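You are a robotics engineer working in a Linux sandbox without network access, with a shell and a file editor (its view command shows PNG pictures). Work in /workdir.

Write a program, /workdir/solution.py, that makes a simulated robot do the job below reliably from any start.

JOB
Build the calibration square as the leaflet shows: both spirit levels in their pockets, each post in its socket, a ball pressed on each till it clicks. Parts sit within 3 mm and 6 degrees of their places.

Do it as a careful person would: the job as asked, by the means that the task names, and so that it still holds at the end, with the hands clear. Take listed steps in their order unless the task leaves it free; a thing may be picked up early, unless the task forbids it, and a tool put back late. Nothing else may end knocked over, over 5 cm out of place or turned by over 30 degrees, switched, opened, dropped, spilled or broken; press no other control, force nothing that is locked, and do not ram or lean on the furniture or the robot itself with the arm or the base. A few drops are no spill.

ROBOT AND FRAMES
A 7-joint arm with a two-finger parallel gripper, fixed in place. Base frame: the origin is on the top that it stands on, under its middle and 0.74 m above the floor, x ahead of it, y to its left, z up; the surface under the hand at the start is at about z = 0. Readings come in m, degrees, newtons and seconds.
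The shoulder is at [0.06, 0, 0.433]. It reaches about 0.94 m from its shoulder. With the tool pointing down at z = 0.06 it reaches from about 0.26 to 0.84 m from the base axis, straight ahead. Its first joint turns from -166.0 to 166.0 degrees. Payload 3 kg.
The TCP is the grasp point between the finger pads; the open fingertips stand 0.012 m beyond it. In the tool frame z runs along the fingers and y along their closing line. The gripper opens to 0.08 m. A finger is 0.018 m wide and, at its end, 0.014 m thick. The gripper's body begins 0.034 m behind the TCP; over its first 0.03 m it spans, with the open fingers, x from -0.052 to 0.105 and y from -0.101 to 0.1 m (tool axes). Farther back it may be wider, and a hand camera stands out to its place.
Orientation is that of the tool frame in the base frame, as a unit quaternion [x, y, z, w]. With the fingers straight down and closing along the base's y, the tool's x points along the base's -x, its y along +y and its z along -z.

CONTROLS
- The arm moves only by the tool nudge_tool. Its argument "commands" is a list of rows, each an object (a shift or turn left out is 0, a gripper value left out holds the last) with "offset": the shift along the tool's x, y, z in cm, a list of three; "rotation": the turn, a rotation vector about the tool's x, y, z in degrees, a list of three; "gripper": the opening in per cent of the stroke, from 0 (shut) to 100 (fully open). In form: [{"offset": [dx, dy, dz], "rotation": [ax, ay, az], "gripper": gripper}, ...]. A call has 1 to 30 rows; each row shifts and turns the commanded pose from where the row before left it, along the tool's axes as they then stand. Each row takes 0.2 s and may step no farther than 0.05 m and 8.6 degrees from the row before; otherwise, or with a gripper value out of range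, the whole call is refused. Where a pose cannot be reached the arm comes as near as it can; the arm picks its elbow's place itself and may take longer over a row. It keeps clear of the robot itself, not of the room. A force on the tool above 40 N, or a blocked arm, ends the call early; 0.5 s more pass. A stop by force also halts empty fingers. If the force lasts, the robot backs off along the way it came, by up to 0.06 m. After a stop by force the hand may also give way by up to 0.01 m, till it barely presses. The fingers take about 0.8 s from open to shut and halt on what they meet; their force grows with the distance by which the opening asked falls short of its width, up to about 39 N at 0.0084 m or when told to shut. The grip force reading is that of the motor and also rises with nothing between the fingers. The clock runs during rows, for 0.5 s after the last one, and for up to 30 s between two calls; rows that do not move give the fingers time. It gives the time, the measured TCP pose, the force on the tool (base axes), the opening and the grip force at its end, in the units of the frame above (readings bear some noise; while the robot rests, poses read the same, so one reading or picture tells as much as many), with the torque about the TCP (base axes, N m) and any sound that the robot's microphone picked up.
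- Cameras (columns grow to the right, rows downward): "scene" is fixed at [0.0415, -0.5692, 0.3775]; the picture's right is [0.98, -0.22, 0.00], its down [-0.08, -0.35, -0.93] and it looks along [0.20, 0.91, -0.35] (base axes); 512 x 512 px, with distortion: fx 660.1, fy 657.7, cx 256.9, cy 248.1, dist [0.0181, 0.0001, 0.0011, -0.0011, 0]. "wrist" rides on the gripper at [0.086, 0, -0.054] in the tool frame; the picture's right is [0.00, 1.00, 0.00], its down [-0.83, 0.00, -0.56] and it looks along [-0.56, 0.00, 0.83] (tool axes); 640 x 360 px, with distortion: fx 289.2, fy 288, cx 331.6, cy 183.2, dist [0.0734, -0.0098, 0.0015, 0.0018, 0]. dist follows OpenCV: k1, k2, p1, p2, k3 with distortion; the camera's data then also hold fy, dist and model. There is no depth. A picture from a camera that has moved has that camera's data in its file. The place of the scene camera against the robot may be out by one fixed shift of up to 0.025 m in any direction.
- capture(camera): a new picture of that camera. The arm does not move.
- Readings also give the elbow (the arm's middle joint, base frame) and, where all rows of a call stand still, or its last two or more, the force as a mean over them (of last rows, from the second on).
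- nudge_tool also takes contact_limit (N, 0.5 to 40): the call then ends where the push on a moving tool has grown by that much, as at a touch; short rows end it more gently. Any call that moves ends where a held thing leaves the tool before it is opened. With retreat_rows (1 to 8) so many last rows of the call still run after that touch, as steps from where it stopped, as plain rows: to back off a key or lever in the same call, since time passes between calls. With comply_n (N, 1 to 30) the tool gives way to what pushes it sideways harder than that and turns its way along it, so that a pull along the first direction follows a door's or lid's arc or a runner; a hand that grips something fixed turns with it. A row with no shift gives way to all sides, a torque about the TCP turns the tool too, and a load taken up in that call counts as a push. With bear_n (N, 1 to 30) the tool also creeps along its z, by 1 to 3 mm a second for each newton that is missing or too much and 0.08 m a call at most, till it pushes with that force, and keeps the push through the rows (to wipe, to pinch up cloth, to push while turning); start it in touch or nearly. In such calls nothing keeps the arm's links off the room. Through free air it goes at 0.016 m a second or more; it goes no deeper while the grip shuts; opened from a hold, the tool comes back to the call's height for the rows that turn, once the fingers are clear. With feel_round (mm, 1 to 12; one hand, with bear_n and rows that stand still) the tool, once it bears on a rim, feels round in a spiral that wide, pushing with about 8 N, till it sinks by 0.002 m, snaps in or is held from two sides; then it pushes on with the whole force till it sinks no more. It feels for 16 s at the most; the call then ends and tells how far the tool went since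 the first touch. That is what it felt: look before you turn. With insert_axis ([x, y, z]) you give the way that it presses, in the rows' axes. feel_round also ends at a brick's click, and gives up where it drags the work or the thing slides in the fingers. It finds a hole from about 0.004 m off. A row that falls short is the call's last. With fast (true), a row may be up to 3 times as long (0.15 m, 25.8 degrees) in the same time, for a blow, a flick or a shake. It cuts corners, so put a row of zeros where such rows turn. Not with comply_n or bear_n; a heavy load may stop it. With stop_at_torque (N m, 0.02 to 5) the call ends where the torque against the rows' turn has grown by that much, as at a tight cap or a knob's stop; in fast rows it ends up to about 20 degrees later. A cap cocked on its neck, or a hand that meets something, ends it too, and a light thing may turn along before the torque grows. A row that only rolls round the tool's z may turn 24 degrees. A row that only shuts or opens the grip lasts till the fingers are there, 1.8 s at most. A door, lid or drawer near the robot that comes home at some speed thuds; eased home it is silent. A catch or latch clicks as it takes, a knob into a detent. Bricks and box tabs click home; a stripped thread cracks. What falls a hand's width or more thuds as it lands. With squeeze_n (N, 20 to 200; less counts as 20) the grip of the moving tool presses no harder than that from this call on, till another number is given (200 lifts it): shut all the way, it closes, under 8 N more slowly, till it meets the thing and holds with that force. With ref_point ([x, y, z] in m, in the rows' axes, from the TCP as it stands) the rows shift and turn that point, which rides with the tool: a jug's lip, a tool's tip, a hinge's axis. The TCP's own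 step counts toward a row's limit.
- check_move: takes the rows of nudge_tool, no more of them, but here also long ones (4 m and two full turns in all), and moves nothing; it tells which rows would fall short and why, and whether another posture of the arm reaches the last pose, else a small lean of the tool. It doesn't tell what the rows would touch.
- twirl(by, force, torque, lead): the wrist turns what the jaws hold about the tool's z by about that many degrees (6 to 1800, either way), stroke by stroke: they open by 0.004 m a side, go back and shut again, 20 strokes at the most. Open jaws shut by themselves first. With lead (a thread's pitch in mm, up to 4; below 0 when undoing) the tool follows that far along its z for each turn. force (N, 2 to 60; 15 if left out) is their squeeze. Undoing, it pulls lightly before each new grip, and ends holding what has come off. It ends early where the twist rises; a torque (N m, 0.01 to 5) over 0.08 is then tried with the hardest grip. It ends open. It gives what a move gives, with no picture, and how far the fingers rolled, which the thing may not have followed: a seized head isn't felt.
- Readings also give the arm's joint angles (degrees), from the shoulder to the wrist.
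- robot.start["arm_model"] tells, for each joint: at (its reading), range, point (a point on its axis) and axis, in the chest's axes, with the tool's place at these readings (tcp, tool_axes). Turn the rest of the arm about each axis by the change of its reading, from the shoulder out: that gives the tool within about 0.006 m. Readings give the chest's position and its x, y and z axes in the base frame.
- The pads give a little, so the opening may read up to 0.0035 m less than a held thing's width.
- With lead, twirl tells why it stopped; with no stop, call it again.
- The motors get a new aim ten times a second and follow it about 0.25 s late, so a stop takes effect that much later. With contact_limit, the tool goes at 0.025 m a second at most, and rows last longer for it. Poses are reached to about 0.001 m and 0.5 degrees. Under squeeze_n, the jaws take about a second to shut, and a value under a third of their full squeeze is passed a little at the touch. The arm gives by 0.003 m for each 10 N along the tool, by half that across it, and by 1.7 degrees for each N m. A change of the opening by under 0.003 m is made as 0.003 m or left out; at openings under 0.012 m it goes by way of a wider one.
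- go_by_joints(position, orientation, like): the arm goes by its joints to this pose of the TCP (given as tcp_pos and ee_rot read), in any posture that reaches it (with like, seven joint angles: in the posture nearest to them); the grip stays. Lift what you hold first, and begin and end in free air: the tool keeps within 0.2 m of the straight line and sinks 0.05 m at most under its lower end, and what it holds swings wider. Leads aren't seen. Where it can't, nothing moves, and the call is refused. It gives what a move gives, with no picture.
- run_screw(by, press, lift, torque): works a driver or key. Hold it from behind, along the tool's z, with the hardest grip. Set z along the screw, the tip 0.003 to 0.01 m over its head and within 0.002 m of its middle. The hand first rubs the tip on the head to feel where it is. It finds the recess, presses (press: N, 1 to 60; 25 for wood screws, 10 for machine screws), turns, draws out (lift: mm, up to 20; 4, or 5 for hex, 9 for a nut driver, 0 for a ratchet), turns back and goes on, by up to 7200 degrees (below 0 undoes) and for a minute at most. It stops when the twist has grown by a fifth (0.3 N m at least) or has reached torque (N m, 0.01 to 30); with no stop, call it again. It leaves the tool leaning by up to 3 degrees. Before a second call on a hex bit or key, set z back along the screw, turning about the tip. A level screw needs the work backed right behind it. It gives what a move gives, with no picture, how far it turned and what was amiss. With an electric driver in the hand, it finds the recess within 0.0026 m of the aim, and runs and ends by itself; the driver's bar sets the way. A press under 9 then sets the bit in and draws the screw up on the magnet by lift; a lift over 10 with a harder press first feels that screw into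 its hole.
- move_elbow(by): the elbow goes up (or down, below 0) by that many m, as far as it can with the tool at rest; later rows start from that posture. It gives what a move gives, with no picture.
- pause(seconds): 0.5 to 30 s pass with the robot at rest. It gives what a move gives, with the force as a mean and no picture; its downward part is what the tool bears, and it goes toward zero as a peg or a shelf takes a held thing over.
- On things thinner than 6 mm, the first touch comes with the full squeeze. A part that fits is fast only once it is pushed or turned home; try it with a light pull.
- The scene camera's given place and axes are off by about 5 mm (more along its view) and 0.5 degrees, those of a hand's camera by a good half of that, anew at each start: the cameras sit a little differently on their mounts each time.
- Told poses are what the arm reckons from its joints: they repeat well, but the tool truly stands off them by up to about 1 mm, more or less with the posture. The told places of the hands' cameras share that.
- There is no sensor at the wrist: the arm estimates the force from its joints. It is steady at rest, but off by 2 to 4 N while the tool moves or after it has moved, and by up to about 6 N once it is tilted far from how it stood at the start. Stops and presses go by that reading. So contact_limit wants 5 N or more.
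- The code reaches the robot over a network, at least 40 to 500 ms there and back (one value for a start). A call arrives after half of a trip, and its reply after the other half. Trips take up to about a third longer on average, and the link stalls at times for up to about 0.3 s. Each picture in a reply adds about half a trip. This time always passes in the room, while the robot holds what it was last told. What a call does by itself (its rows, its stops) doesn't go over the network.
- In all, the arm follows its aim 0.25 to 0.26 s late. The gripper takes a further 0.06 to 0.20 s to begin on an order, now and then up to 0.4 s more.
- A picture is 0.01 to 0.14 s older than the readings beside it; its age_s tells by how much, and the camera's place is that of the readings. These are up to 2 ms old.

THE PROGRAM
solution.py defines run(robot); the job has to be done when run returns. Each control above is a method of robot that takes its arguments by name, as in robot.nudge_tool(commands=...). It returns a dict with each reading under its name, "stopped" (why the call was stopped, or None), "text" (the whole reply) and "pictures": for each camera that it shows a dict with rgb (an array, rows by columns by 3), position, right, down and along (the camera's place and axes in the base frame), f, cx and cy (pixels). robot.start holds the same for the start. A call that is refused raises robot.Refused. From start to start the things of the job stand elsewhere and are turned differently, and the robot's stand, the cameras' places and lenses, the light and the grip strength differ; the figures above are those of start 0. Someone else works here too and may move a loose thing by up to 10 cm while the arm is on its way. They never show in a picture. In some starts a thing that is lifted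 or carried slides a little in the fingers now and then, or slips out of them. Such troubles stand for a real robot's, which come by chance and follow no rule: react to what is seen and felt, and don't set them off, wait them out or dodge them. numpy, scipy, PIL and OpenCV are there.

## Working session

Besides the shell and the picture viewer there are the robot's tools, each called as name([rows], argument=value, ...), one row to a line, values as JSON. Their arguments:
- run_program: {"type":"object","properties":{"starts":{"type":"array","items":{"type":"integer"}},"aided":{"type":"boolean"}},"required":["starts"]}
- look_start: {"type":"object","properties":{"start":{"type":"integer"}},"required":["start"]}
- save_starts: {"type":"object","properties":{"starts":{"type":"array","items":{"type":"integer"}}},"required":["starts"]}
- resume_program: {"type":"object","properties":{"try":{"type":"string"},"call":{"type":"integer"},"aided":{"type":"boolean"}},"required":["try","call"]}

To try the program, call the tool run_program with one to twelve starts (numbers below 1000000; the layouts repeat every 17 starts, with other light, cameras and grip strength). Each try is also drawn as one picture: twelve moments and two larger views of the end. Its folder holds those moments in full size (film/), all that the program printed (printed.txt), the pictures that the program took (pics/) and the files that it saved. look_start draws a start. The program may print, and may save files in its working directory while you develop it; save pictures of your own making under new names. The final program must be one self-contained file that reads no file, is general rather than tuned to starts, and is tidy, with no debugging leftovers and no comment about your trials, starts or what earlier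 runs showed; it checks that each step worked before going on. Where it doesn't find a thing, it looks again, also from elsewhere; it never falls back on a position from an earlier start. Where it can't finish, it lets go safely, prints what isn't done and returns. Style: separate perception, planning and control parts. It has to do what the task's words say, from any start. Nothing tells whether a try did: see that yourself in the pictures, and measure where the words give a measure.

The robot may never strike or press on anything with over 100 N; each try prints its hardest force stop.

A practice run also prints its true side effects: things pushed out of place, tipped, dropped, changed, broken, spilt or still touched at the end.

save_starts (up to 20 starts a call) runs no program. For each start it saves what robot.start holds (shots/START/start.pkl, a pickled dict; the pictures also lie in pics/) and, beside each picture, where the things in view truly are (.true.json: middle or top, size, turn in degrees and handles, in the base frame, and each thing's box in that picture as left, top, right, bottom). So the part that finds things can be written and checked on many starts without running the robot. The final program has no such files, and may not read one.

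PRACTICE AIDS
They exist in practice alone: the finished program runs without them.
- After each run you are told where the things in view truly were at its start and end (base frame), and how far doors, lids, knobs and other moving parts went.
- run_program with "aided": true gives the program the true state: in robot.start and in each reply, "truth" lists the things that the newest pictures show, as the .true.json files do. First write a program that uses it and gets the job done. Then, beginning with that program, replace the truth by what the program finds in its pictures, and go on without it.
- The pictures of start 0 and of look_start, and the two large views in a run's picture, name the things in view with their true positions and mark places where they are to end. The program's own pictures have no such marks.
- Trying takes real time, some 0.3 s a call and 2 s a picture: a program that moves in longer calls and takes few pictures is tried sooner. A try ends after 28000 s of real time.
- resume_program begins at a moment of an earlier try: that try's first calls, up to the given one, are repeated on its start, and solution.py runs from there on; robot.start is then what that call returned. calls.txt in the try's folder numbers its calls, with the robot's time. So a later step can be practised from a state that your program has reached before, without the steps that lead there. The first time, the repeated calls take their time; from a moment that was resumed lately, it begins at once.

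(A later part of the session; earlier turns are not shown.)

View /workdir/dev/ms0.png

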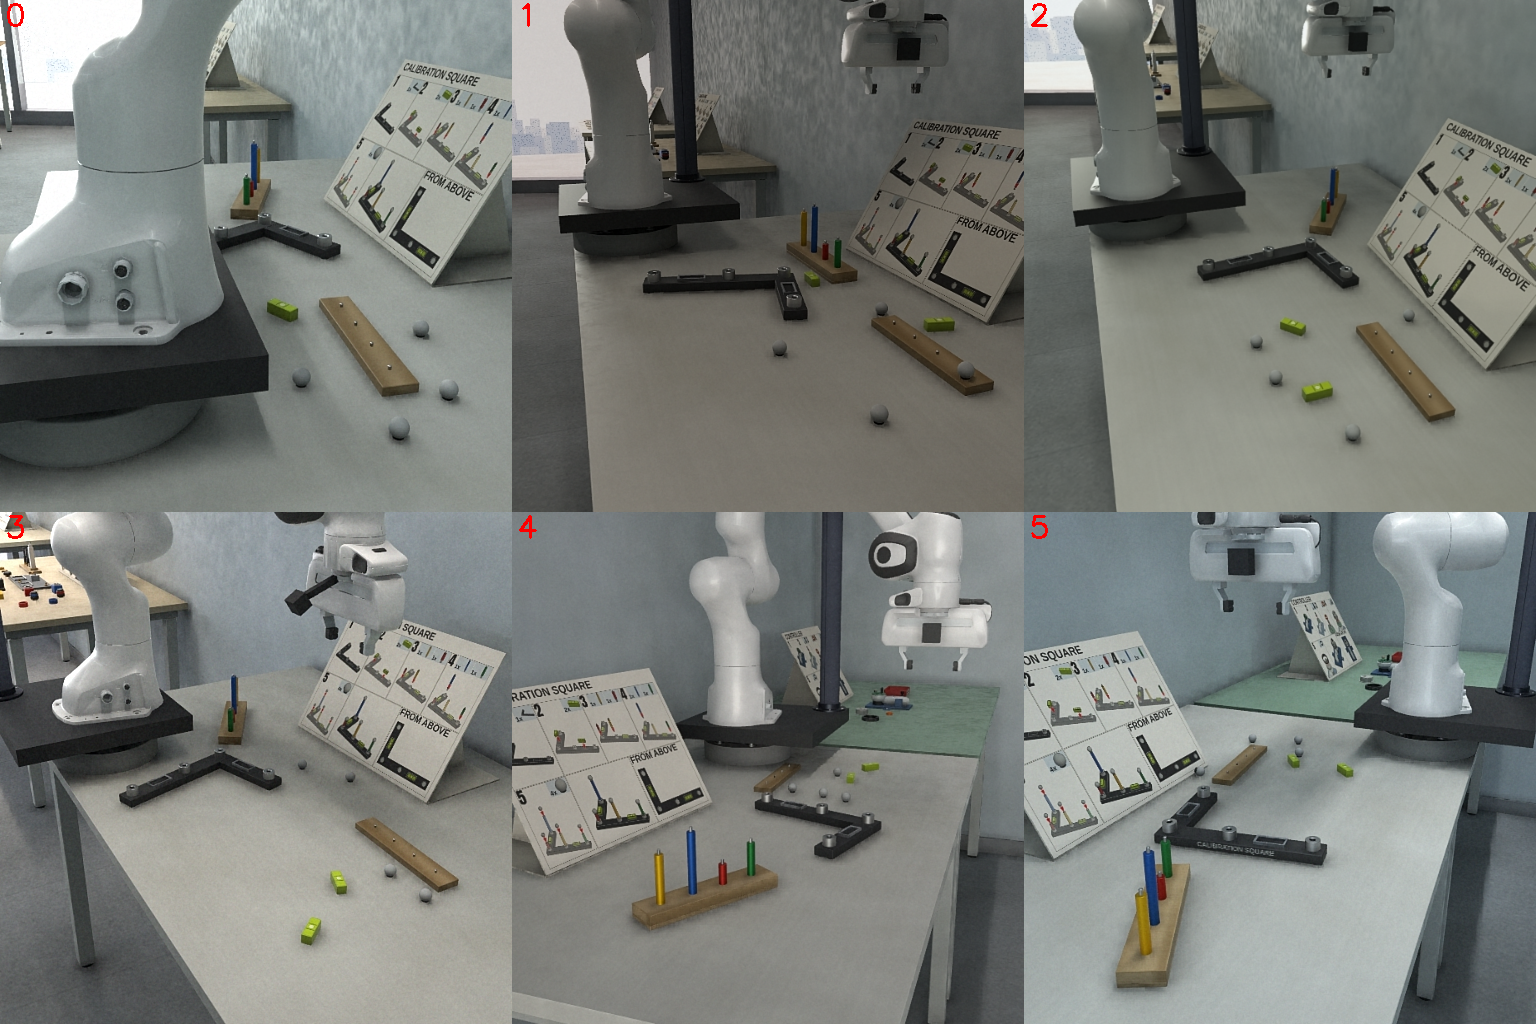

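View /workdir/dev/ms1.png

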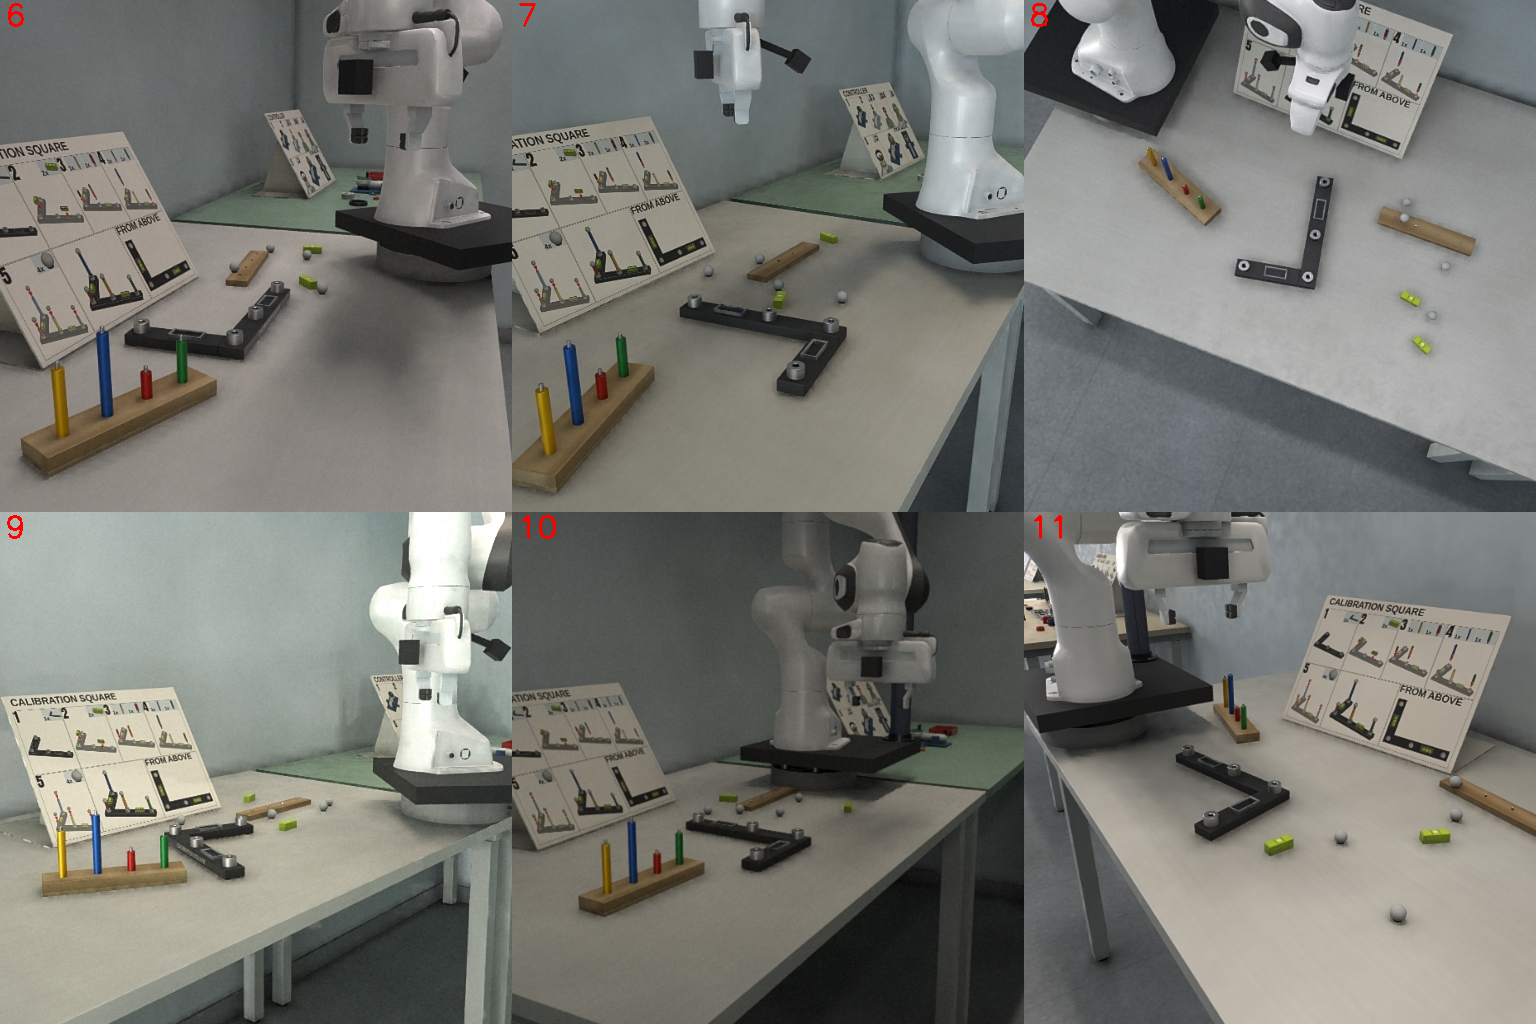

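View /workdir/dev/ms2.png

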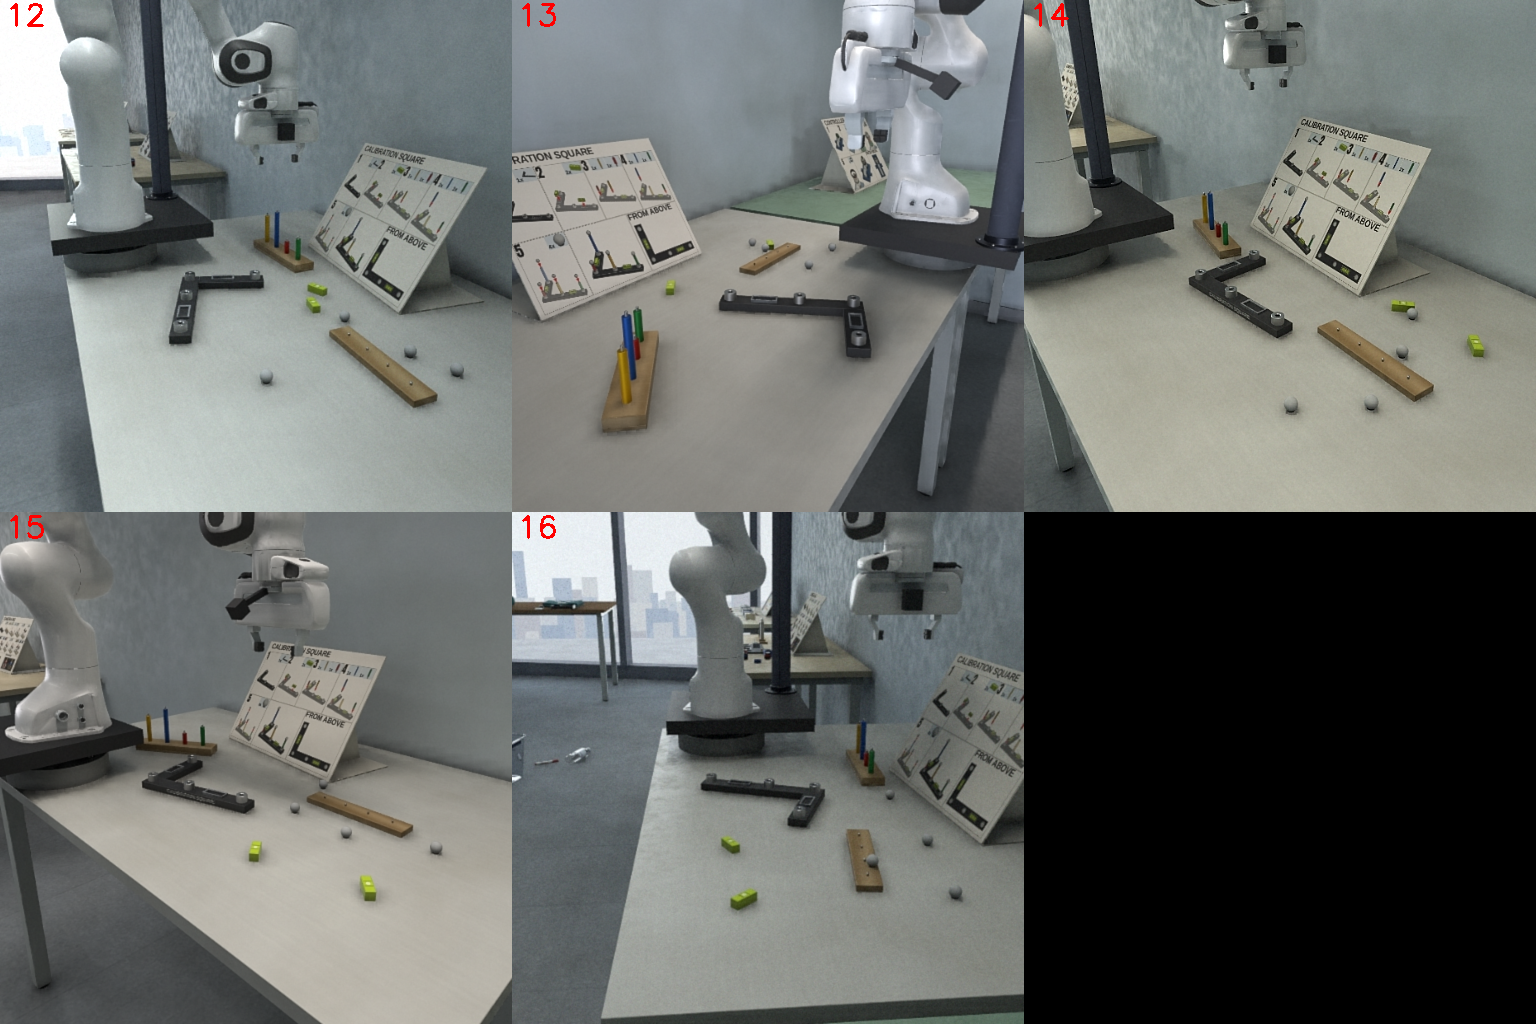

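View /workdir/dev/mw0.png

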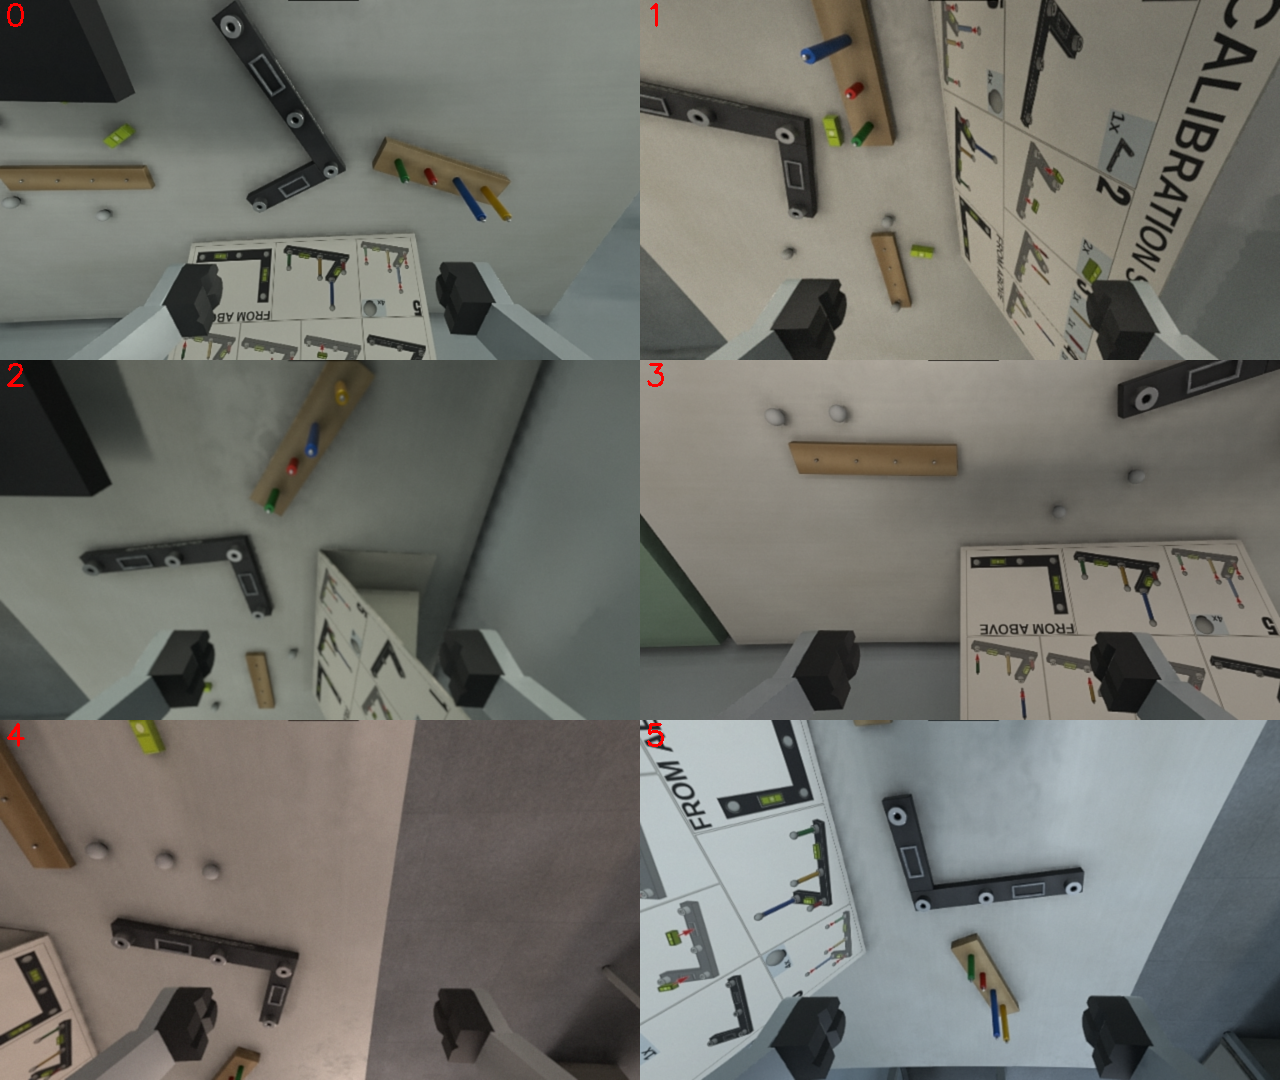

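View /workdir/dev/mw1.png

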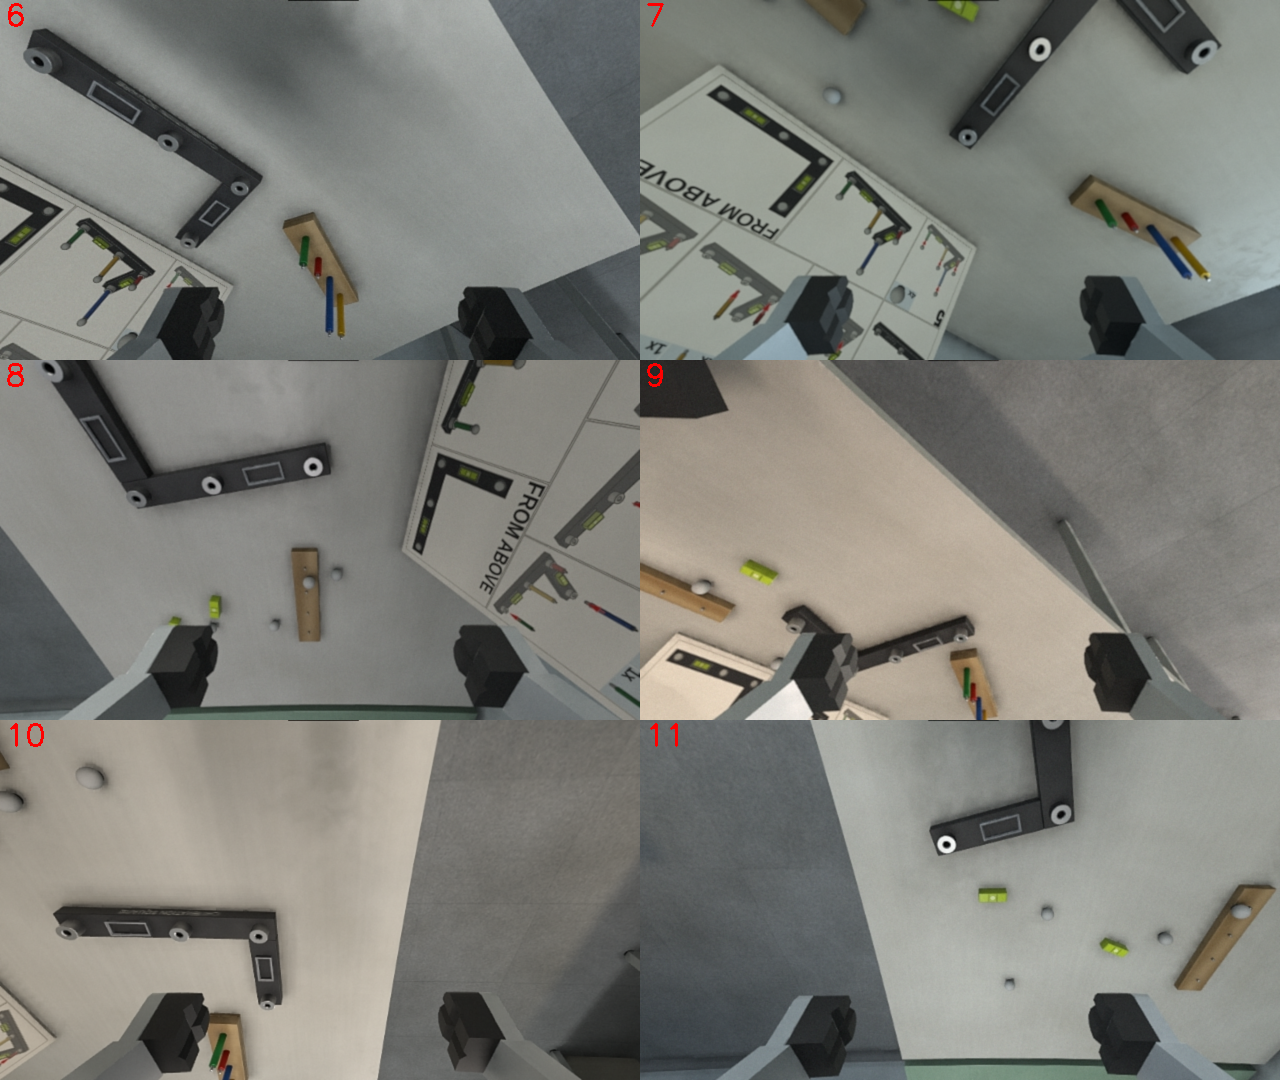

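```bash
cd /workdir; cat > dev/fk0.py <<'E'
import pickle, numpy as np
from scipy.spatial.transform import Rotation as Rot
def dh(a,d,al,th):
    ca,sa,ct,st=np.cos(al),np.sin(al),np.cos(th),np.sin(th)
    return np.array([[ct,-st,0,a],[st*ca,ct*ca,-sa,-d*sa],[st*sa,ct*sa,ca,d*ca],[0,0,0,1]])
P=[(0,.333,0),(0,0,-np.pi/2),(0,.316,np.pi/2),(.0825,0,np.pi/2),(-.0825,.384,-np.pi/2),(0,0,np.pi/2),(.088,0,np.pi/2)]
def fk(j):
    q=np.radians([j[0],j[1],j[2],-j[3],j[4],180-j[5],j[6]+45])
    T=np.eye(4);T[:3,3]=[.06,0,.1]
    for (a,d,al),th in zip(P,q): T=T@dh(a,d,al,th)
    return T@dh(0,.207,0,-np.pi/4)
for i in range(17):
    d=pickle.load(open(f'shots/{i}/start.pkl','rb'))
    m=d['arm_model']
    T=fk(m['at'])
    R=Rot.from_quat(d['ee_rot']).as_matrix()
    print(i,np.round((T[:3,3]-d['tcp_pos'])*1000,1),np.round(Rot.from_matrix(T[:3,:3].T@R).as_rotvec(degrees=True),2),d['chest position'],m['point'][0],m['range']==[[-164.0, 164.0], [-99.0, 99.0], [-164.0, 164.0], [6.0, 174.0], [-164.0, 164.0], [-33.0, 179.0], [-209.0, 119.0]])
    w=d['pictures']['wrist']
    print('    ',np.round(R.T@(w['position']-d['tcp_pos']),4),np.round(R.T@w['along'],4),w['f'],w['fy'],w['cx'],w['cy'],w['dist'])
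E
python3 dev/fk0.py
```

```text
0 [ 0.2 -0.  -0.1] [ 0.0000e+00 -5.0000e-02  1.7995e+02] [-0.0001, -0.0, 0.4329] [0.06, 0.0, 0.0] True
     [ 0.0857  0.0007 -0.0539] [-5.623e-01 -2.000e-04  8.269e-01] 289.2 288.0 331.6 183.2 [ 0.0734 -0.0098  0.0015  0.0018  0.    ]
1 [-0.1  0.  -0. ] [-3.0e-02  0.0e+00  1.8e+02] [-0.0001, 0.0, 0.433] [0.06, 0.0, 0.0] True
     [ 0.0866  0.0004 -0.0537] [-5.631e-01 -6.000e-04  8.264e-01] 289.2 288.0 331.6 183.2 [ 0.0734 -0.0098  0.0015  0.0018  0.    ]
2 [-0.2  0.4 -0.2] [-4.0000e-02  4.0000e-02 -1.7992e+02] [-0.0002, -0.0, 0.4329] [0.06, 0.0, 0.0] True
     [ 0.0862 -0.0005 -0.0538] [-5.619e-01 -8.000e-04  8.271e-01] 289.2 288.0 331.6 183.2 [ 0.0734 -0.0098  0.0015  0.0018  0.    ]
3 [-0.1 -0.3 -0.4] [ 6.0000e-02 -1.0000e-02  1.7995e+02] [0.0, -0.0002, 0.4329] [0.06, 0.0, 0.0] True
     [ 0.0862  0.0005 -0.0537] [-5.621e-01  1.000e-04  8.270e-01] 289.2 288.0 331.6 183.2 [ 0.0734 -0.0098  0.0015  0.0018  0.    ]
4 [-0.  -0.1  0. ] [-7.0000e-02 -5.0000e-02 -1.7998e+02] [0.0, 0.0, 0.4329] [0.06, 0.0, 0.0] True
     [ 0.0868 -0.0002 -0.0539] [-5.618e-01  2.000e-04  8.274e-01] 289.2 288.0 331.6 183.2 [ 0.0734 -0.0098  0.0015  0.0018  0.    ]
5 [ 0.1 -0.1 -0.1] [4.0000e-02 1.0000e-02 1.7999e+02] [-0.0002, -0.0001, 0.4328] [0.06, 0.0, 0.0] True
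     [ 0.0854  0.0001 -0.0538] [-5.606e-01 -5.000e-04  8.281e-01] 289.2 288.0 331.6 183.2 [ 0.0734 -0.0098  0.0015  0.0018  0.    ]
6 [-0.1  0.2  0.1] [-9.0000e-02 -2.0000e-02 -1.7993e+02] [-0.0001, -0.0001, 0.433] [0.06, 0.0, 0.0] True
     [ 0.0866 -0.0006 -0.054 ] [-0.5605  0.0022  0.8281] 289.2 288.0 331.6 183.2 [ 0.0734 -0.0098  0.0015  0.0018  0.    ]
7 [ 0.   0.1 -0. ] [-3.0000e-02  1.0000e-02  1.7994e+02] [-0.0002, -0.0, 0.4329] [0.06, 0.0, 0.0] True
     [ 0.086   0.0008 -0.0539] [-5.623e-01 -1.000e-04  8.270e-01] 289.2 288.0 331.6 183.2 [ 0.0734 -0.0098  0.0015  0.0018  0.    ]
8 [-0.  -0.2 -0.1] [-3.0000e-02 -8.0000e-02  1.7999e+02] [-0.0001, 0.0002, 0.433] [0.06, 0.0, 0.0] True
     [ 0.0856 -0.0003 -0.0539] [-5.634e-01 -7.000e-04  8.263e-01] 289.2 288.0 331.6 183.2 [ 0.0734 -0.0098  0.0015  0.0018  0.    ]
9 [-0.2 -0.2 -0.1] [ 3.0000e-02 -2.0000e-02 -1.7999e+02] [-0.0, 0.0, 0.433] [0.06, 0.0, 0.0] True
     [ 0.0857 -0.0004 -0.0538] [-0.5633 -0.      0.8263] 289.2 288.0 331.6 183.2 [ 0.0734 -0.0098  0.0015  0.0018  0.    ]
10 [ 0.  -0.   0.1] [ -0.    -0.   179.99] [0.0, 0.0, 0.4329] [0.06, 0.0, 0.0] True
     [ 0.0869  0.0001 -0.0539] [-5.609e-01  2.000e-04  8.279e-01] 289.2 288.0 331.6 183.2 [ 0.0734 -0.0098  0.0015  0.0018  0.    ]
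11 [-0.2  0.3 -0.1] [-2.0000e-02  4.0000e-02 -1.7997e+02] [-0.0001, 0.0, 0.433] [0.06, 0.0, 0.0] True
     [ 0.0863 -0.0005 -0.0538] [-5.624e-01 -3.000e-04  8.268e-01] 289.2 288.0 331.6 183.2 [ 0.0734 -0.0098  0.0015  0.0018  0.    ]
12 [-0.2  0.3 -0.1] [ 1.0000e-02 -4.0000e-02 -1.7993e+02] [0.0001, 0.0001, 0.4327] [0.06, 0.0, 0.0] True
     [ 0.087   0.0002 -0.0538] [-0.5623  0.0023  0.827 ] 289.2 288.0 331.6 183.2 [ 0.0734 -0.0098  0.0015  0.0018  0.    ]
13 [ 0.1 -0.1 -0.1] [-5.0000e-02 -4.0000e-02 -1.7996e+02] [0.0001, 0.0003, 0.433] [0.06, 0.0, 0.0] True
     [ 0.0866  0.     -0.0538] [-5.626e-01  2.000e-04  8.267e-01] 289.2 288.0 331.6 183.2 [ 0.0734 -0.0098  0.0015  0.0018  0.    ]
14 [-0.1 -0.   0. ] [-1.0000e-02 -3.0000e-02 -1.7991e+02] [-0.0001, -0.0001, 0.433] [0.06, 0.0, 0.0] True
     [ 0.0856  0.0001 -0.0538] [-5.612e-01  2.000e-04  8.276e-01] 289.2 288.0 331.6 183.2 [ 0.0734 -0.0098  0.0015  0.0018  0.    ]
15 [-0.1  0.1 -0. ] [4.0000e-02 5.0000e-02 1.7998e+02] [0.0, -0.0001, 0.4331] [0.06, 0.0, 0.0] True
     [ 0.086   0.0005 -0.0539] [-5.608e-01  1.000e-04  8.279e-01] 289.2 288.0 331.6 183.2 [ 0.0734 -0.0098  0.0015  0.0018  0.    ]
16 [-0.2  0.3  0. ] [ 1.0000e-02 -4.0000e-02 -1.7994e+02] [-0.0, 0.0, 0.4329] [0.06, 0.0, 0.0] True
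     [ 0.0859 -0.0006 -0.0539] [-5.635e-01  5.000e-04  8.262e-01] 289.2 288.0 331.6 183.2 [ 0.0734 -0.0098  0.0015  0.0018  0.    ]
```

```bash
cd /workdir; cat > solution.py <<'E'
import numpy as np, time
from scipy.spatial.transform import Rotation as Rot
CAM=np.array([.086,0,-.054]); AL=np.array([-.562,0,.827])
def pose_R(az,tilt=0):
    # tool x points to azimuth az; tilt about tool y
    x=np.array([np.cos(az),np.sin(az),0]); z=np.array([0,0,-1.]); y=np.cross(z,x)
    return np.c_[x,y,z]@Rot.from_euler('y',tilt,degrees=True).as_matrix()
def run(robot):
    print(robot.start.keys()); print([a for a in dir(robot) if not a.startswith('_')])
    def look(target,az,tilt,dist):
        R=pose_R(np.radians(az),tilt)
        p=np.array(target)-R@AL*dist-R@CAM
        try:
            t=time.time()
            r=robot.go_by_joints(position=list(p),orientation=list(Rot.from_matrix(R).as_quat()))
            print(p,r['text'],time.time()-t)
            t=time.time()
            r=robot.capture(camera='wrist'); print(r.keys(),r['text'],time.time()-t)
        except robot.Refused as e: print('refused',e)
    # start 7
    look([0.72,-0.054,0.15],136,0,0.30)
    look([0.70,-0.0,0.08],136,0,0.20)
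    look([0.533,0.269,0.016],180,34,0.25)
    look([0.533,0.269,0.016],200,0,0.2)
    look([0.342,0.16,0.01],180,0,0.14)
    look([0.441,0.141,0.01],180,0,0.15)
    look([0.713,0.384,0.08],200,0,0.19)
    t=time.time()
    r=robot.nudge_tool(commands=[{'offset':[0,0,-3]}]); print(r['text'],r.keys(),r['pictures'].keys(),time.time()-t)
    r=robot.check_move(commands=[{'offset':[-40,0,0]}]); print(r)
    r=robot.pause(seconds=0.5); print(r)
E
```

```text
(no output)
```

run_program(starts=[7], aided=true)

```text
start 7: the program ran to its end; ended at 22 s after 17 calls; force stops 0; side effects: none; picture: runs/003_start7/film.png
truly, at the start (base frame, m): calibration frame middle [0.533, 0.269, 0.016], turned -38.0 degrees; spirit level middle [0.441, 0.141, 0.008], turned 65.0 degrees; spirit level middle [0.257, -0.151, 0.008], turned 114.0 degrees; red post middle [0.713, 0.384, 0.032], turned -119.0 degrees; yellow post middle [0.762, 0.472, 0.052], turned -119.0 degrees; green post middle [0.689, 0.341, 0.042], turned -119.0 degrees; blue post middle [0.738, 0.428, 0.062], turned -119.0 degrees; marker ball middle [0.429, -0.056, 0.01], turned 114.0 degrees; marker ball middle [0.534, -0.015, 0.01], turned -132.0 degrees; marker ball middle [0.429, 0.082, 0.01], turned -102.0 degrees; marker ball middle [0.342, 0.16, 0.01], turned 38.0 degrees; leaflet middle [0.72, -0.054, 0.133], turned -136.0 degrees; ball board middle [0.382, -0.043, 0.009], turned -135.0 degrees; post board middle [0.725, 0.406, 0.01], turned -119.0 degrees
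truly, at the end (base frame, m): calibration frame middle [0.533, 0.269, 0.016], turned -38.0 degrees; spirit level middle [0.441, 0.141, 0.008], turned 65.0 degrees; spirit level middle [0.257, -0.151, 0.008], turned 114.0 degrees; red post middle [0.713, 0.384, 0.032], turned -119.0 degrees; yellow post middle [0.762, 0.472, 0.052], turned -119.0 degrees; green post middle [0.689, 0.341, 0.042], turned -119.0 degrees; blue post middle [0.738, 0.428, 0.062], turned -119.0 degrees; marker ball middle [0.429, -0.056, 0.01], turned 114.0 degrees; marker ball middle [0.534, -0.015, 0.01], turned -132.0 degrees; marker ball middle [0.429, 0.082, 0.01], turned -102.0 degrees; marker ball middle [0.342, 0.16, 0.01], turned 38.0 degrees; post board middle [0.725, 0.406, 0.01], turned -119.0 degrees; leaflet middle [0.72, -0.054, 0.133], turned -136.0 degrees
int angles: [31.4, 48.3, -1.0, 78.1, 1.1, 53.5, 9.9]\nelbow: [0.3091, 0.1499, 0.5811]\nchest position: [-0.0002, -0.0, 0.4329]\nchest axes: [[1.0, 0.0, 0.0], [0.0, 1.0, 0.0], [0.0, 0.0, 1.0]]', 'clock': 22.1, 'tcp_pos': [0.6934, 0.3766, 0.2128], 'ee_rot': [-0.175, 0.984, 0.002, -0.001], 'ft_force': [0.5, -1.8, -0.9], 'mean force': [0.37, -1.89, -0.82], 'wrist_torque': [0.34, 0.06, -0.05], 'grip_width': 0.0801, 'finger_force': 0.0, 'joint angles': [31.4, 48.3, -1.0, 78.1, 1.1, 53.5, 9.9], 'elbow': [0.3091, 0.1499, 0.5811], 'chest position': [-0.0002, -0.0, 0.4329], 'chest axes': [[1.0, 0.0, 0.0], [0.0, 1.0, 0.0], [0.0, 0.0, 1.0]], 'truth': [{'name': 'calibration frame', 'centre': [0.533, 0.269, 0.016], 'size': [0.256, 0.171, 0.032], 'yaw': -38.0, 'tilt': 0, 'foot_top_z': [0.0, 0.032]}, {'name': 'spirit level', 'centre': [0.441, 0.141, 0.008], 'size': [0.04, 0.015, 0.015], 'yaw': 65.0, 'tilt': 0, 'foot_top_z': [0.0, 0.015]},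 {'name': 'spirit level', 'centre': [0.257, -0.151, 0.008], 'size': [0.04, 0.015, 0.015], 'yaw': 114.0, 'tilt': 0, 'foot_top_z': [0.0, 0.015]}, {'name': 'red post', 'centre': [0.713, 0.384, 0.032], 'size': [0.012, 0.012, 0.05], 'yaw': -119.0, 'tilt': 0, 'foot_top_z': [0.007, 0.057]}, {'name': 'yellow post', 'centre': [0.762, 0.472, 0.052], 'size': [0.012, 0.012, 0.09], 'yaw': -119.0, 'tilt': 0, 'foot_top_z': [0.007, 0.097]}, {'name': 'green post', 'centre': [0.689, 0.341, 0.042], 'size': [0.012, 0.012, 0.07], 'yaw': -119.0, 'tilt': 0, 'foot_top_z': [0.007, 0.077]}, {'name': 'blue post', 'centre': [0.738, 0.428, 0.062], 'size': [0.012, 0.012, 0.11], 'yaw': -119.0, 'tilt': 0, 'foot_top_z': [0.007, 0.117]}, {'name': 'marker ball', 'centre': [0.429, -0.056, 0.01], 'size': [0.019, 0.019, 0.02], 'yaw': 114.0, 'tilt': 0, 'foot_top_z': [0.0, 0.02]}, {'name': 'marker ball', 'centre': [0.534, -0.015, 0.01], 'size': [0.019, 0.019, 0.02], 'yaw': -132.0, 'tilt': 0, 'foot_top_z': [0.0, 0.02]}, {'name': 'marker ball', 'centre': [0.429, 0.082, 0.01], 'size': [0.019, 0.019, 0.02], 'yaw': -102.0, 'tilt': 0, 'foot_top_z': [0.0, 0.02]}, {'name': 'marker ball', 'centre': [0.342, 0.16, 0.01], 'size': [0.019, 0.019, 0.02], 'yaw': 38.0, 'tilt': 0, 'foot_top_z': [0.0, 0.02]}, {'name': 'post board', 'centre': [0.725, 0.406, 0.01], 'size': [0.21, 0.05, 0.02], 'yaw': -119.0, 'tilt': 0, 'foot_top_z': [0.0, 0.02]}, {'name': 'leaflet', 'centre': [0.72, -0.054, 0.133], 'size': [0.42, 0.193, 0.265], 'yaw': -136.0, 'tilt': 0, 'foot_top_z': [0.0, 0.265]}], 'pictures': {}}
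```

```bash
cd /workdir; ls runs/003_start7 runs/003_start7/pics; cat runs/003_start7/calls.txt | cut -c1-200; cut -c1-330 runs/003_start7/printed.txt | grep -v -E '^(chest|elbow|wrist_t|finger_f|grip_w|ft_f)' | head -70
```

```text
runs/003_start7:
calls.txt
film
film.png
pics
printed.txt
solution.py

runs/003_start7/pics:
000_scene.json
000_scene.png
000_wrist.json
000_wrist.png
002_wrist.json
002_wrist.png
005_wrist.json
005_wrist.png
007_wrist.json
007_wrist.png
010_wrist.json
010_wrist.png
012_wrist.json
012_wrist.png
014_wrist.json
014_wrist.png
017_wrist.json
017_wrist.png
1 2.4 s go_by_joints
2 2.6 s capture
3 5.0 s go_by_joints
4 5.3 s capture
5 8.1 s go_by_joints
6 8.3 s capture
7 11.5 s go_by_joints
8 11.8 s capture
9 14.1 s go_by_joints
10 14.3 s capture
11 15.9 s go_by_joints
12 16.2 s capture
13 19.3 s go_by_joints
14 19.5 s capture
15 20.6 s nudge_tool
16 20.9 s check_move
17 22.1 s pause
dict_keys(['stopped', 'text', 'clock', 'tcp_pos', 'ee_rot', 'ft_force', 'wrist_torque', 'grip_width', 'finger_force', 'joint angles', 'elbow', 'chest position', 'chest axes', 'truth', 'pictures', 'arm_model'])
['Refused', 'start']
[0.66058253 0.00337878 0.3441    ] clock: 2.4
tcp_pos: [0.6601, 0.0042, 0.3439]
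ee_rot: [0.375, 0.927, 0.001, 0.001]
joint angles: [8.3, 14.2, -8.3, 113.5, 2.7, 52.3, 42.6]
dict_keys(['stopped', 'text', 'taken', 'truth', 'pictures']) taken 0.5125229358673096
[0.68100943 0.01833898 0.1914    ] clock: 5.0
tcp_pos: [0.6809, 0.0178, 0.1913]
ee_rot: [0.375, 0.927, 0.002, 0.001]
joint angles: [7.8, 32.2, -6.3, 111.4, 5.7, 36.6, 41.9]
dict_keys(['stopped', 'text', 'taken', 'truth', 'pictures']) taken 0.5988805294036865
[0.57323417 0.269      0.1731115 ] clock: 8.1
tcp_pos: [0.5736, 0.2678, 0.1734]
ee_rot: [0.001, 0.956, -0.001, -0.294]
joint angles: [18.9, 44.2, 5.5, 90.7, 9.6, 77.1, 19.2]
dict_keys(['stopped', 'text', 'taken', 'truth', 'pictures']) taken 0.5847299098968506
[0.50819211 0.25997067 0.1274    ] clock: 11.5
tcp_pos: [0.5086, 0.2602, 0.1275]
ee_rot: [-0.173, 0.985, -0.001, -0.003]
joint angles: [67.0, 35.4, -32.2, 128.7, 42.8, 27.1, -19.6]
dict_keys(['stopped', 'text', 'taken', 'truth', 'pictures']) taken 0.6740827560424805
[0.34932 0.16    0.07178] clock: 14.1
tcp_pos: [0.3495, 0.1597, 0.0715]
ee_rot: [-0.001, 1.0, -0.002, 0.001]
joint angles: [26.3, 29.4, 10.1, 158.7, 33.7, -9.3, 1.7]
dict_keys(['stopped', 'text', 'taken', 'truth', 'pictures']) taken 0.5559027194976807
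[0.4427  0.141   0.08005] clock: 15.9
tcp_pos: [0.4435, 0.1412, 0.0802]
ee_rot: [-0.002, 1.0, -0.002, -0.002]
joint angles: [28.1, 29.5, -2.8, 147.9, 23.5, 3.2, 2.0]
dict_keys(['stopped', 'text', 'taken', 'truth', 'pictures']) taken 0.5354578495025635
[0.69347319 0.37689282 0.18313   ] clock: 19.3
tcp_pos: [0.6936, 0.3765, 0.1828]
ee_rot: [-0.175, 0.984, 0.001, -0.001]
joint angles: [31.5, 51.3, -1.0, 77.5, 1.2, 51.3, 9.8]
dict_keys(['stopped', 'text', 'taken', 'truth', 'pictures']) taken 0.717573881149292
clock: 20.6
tcp_pos: [0.693, 0.3765, 0.2123]
ee_rot: [-0.175, 0.984, 0.001, -0.001]
joint angles: [31.4, 48.3, -1.0, 78.2, 1.1, 53.5, 9.9]
joints allow a turn about the tool's z of: [120.0, -240.0]
{'stopped': None, 'text': 'would fall short: row 1 (row 1: the arm is stretched; short by 0.329 m and 0.0 degrees; no clear posture reaches the last pose from here)', 'would fall short': 'row 1 (row 1: the arm is stretched; short by 0.329 m and 0.0 degrees; no clear posture reaches the last pose from here)', 'truth': [{'name': '
{'stopped': None, 'text': 'clock: 22.1\ntcp_pos: [0.6934, 0.3766, 0.2128]\nee_rot: [-0.175, 0.984, 0.002, -0.001]\nft_force: [0.5, -1.8, -0.9]\nmean force: [0.37, -1.89, -0.82]\nwrist_torque: [0.34, 0.06, -0.05]\ngrip_width: 0.0801\nfinger_force: 0.0\njoint angles: [31.4, 48.3, -1.0, 78.1, 1.1, 53.5, 9.9]\nelbow: [0.3091, 0.1499
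```

View /workdir/runs/003_start7/film.png

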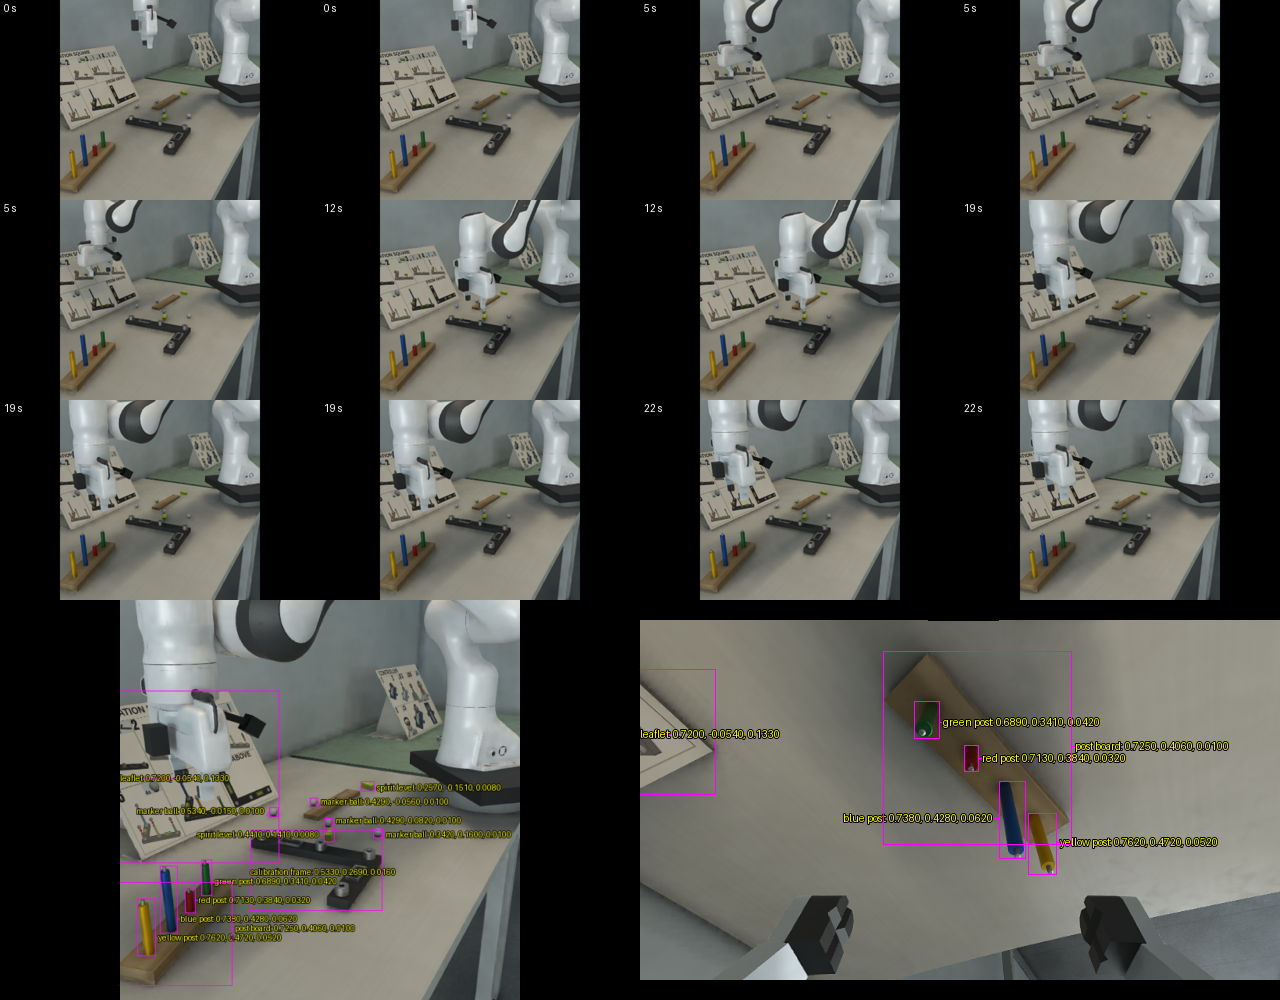

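```bash
cd /workdir; cat > dev/tile.py <<'E'
import sys, cv2, numpy as np
# tile.py out cols scale files...
out,cols,sc=sys.argv[1],int(sys.argv[2]),float(sys.argv[3])
ims=[]
for f in sys.argv[4:]:
    crop=None
    if '@' in f: f,c=f.split('@'); crop=list(map(int,c.split(',')))
    im=cv2.imread(f)
    if crop: im=im[crop[1]:crop[3],crop[0]:crop[2]]
    im=cv2.resize(im,None,fx=sc,fy=sc,interpolation=cv2.INTER_CUBIC if sc>1 else cv2.INTER_AREA)
    cv2.putText(im,f.split('/')[-1][:-4],(3,14),0,.5,(0,0,255),1); ims.append(im)
h=max(i.shape[0] for i in ims);w=max(i.shape[1] for i in ims)
ims=[cv2.copyMakeBorder(i,0,h-i.shape[0],0,w-i.shape[1],0) for i in ims]
while len(ims)%cols: ims.append(ims[0]*0)
cv2.imwrite(out,np.vstack([np.hstack(ims[i:i+cols]) for i in range(0,len(ims),cols)]))
E
P=runs/003_start7/pics; python3 dev/tile.py dev/a.png 1 2 $P/002_wrist.png $P/005_wrist.png;  python3 dev/tile.py dev/b.png 2 1.25 $P/007_wrist.png $P/010_wrist.png $P/012_wrist.png $P/014_wrist.png
```

```text
(no output)
```

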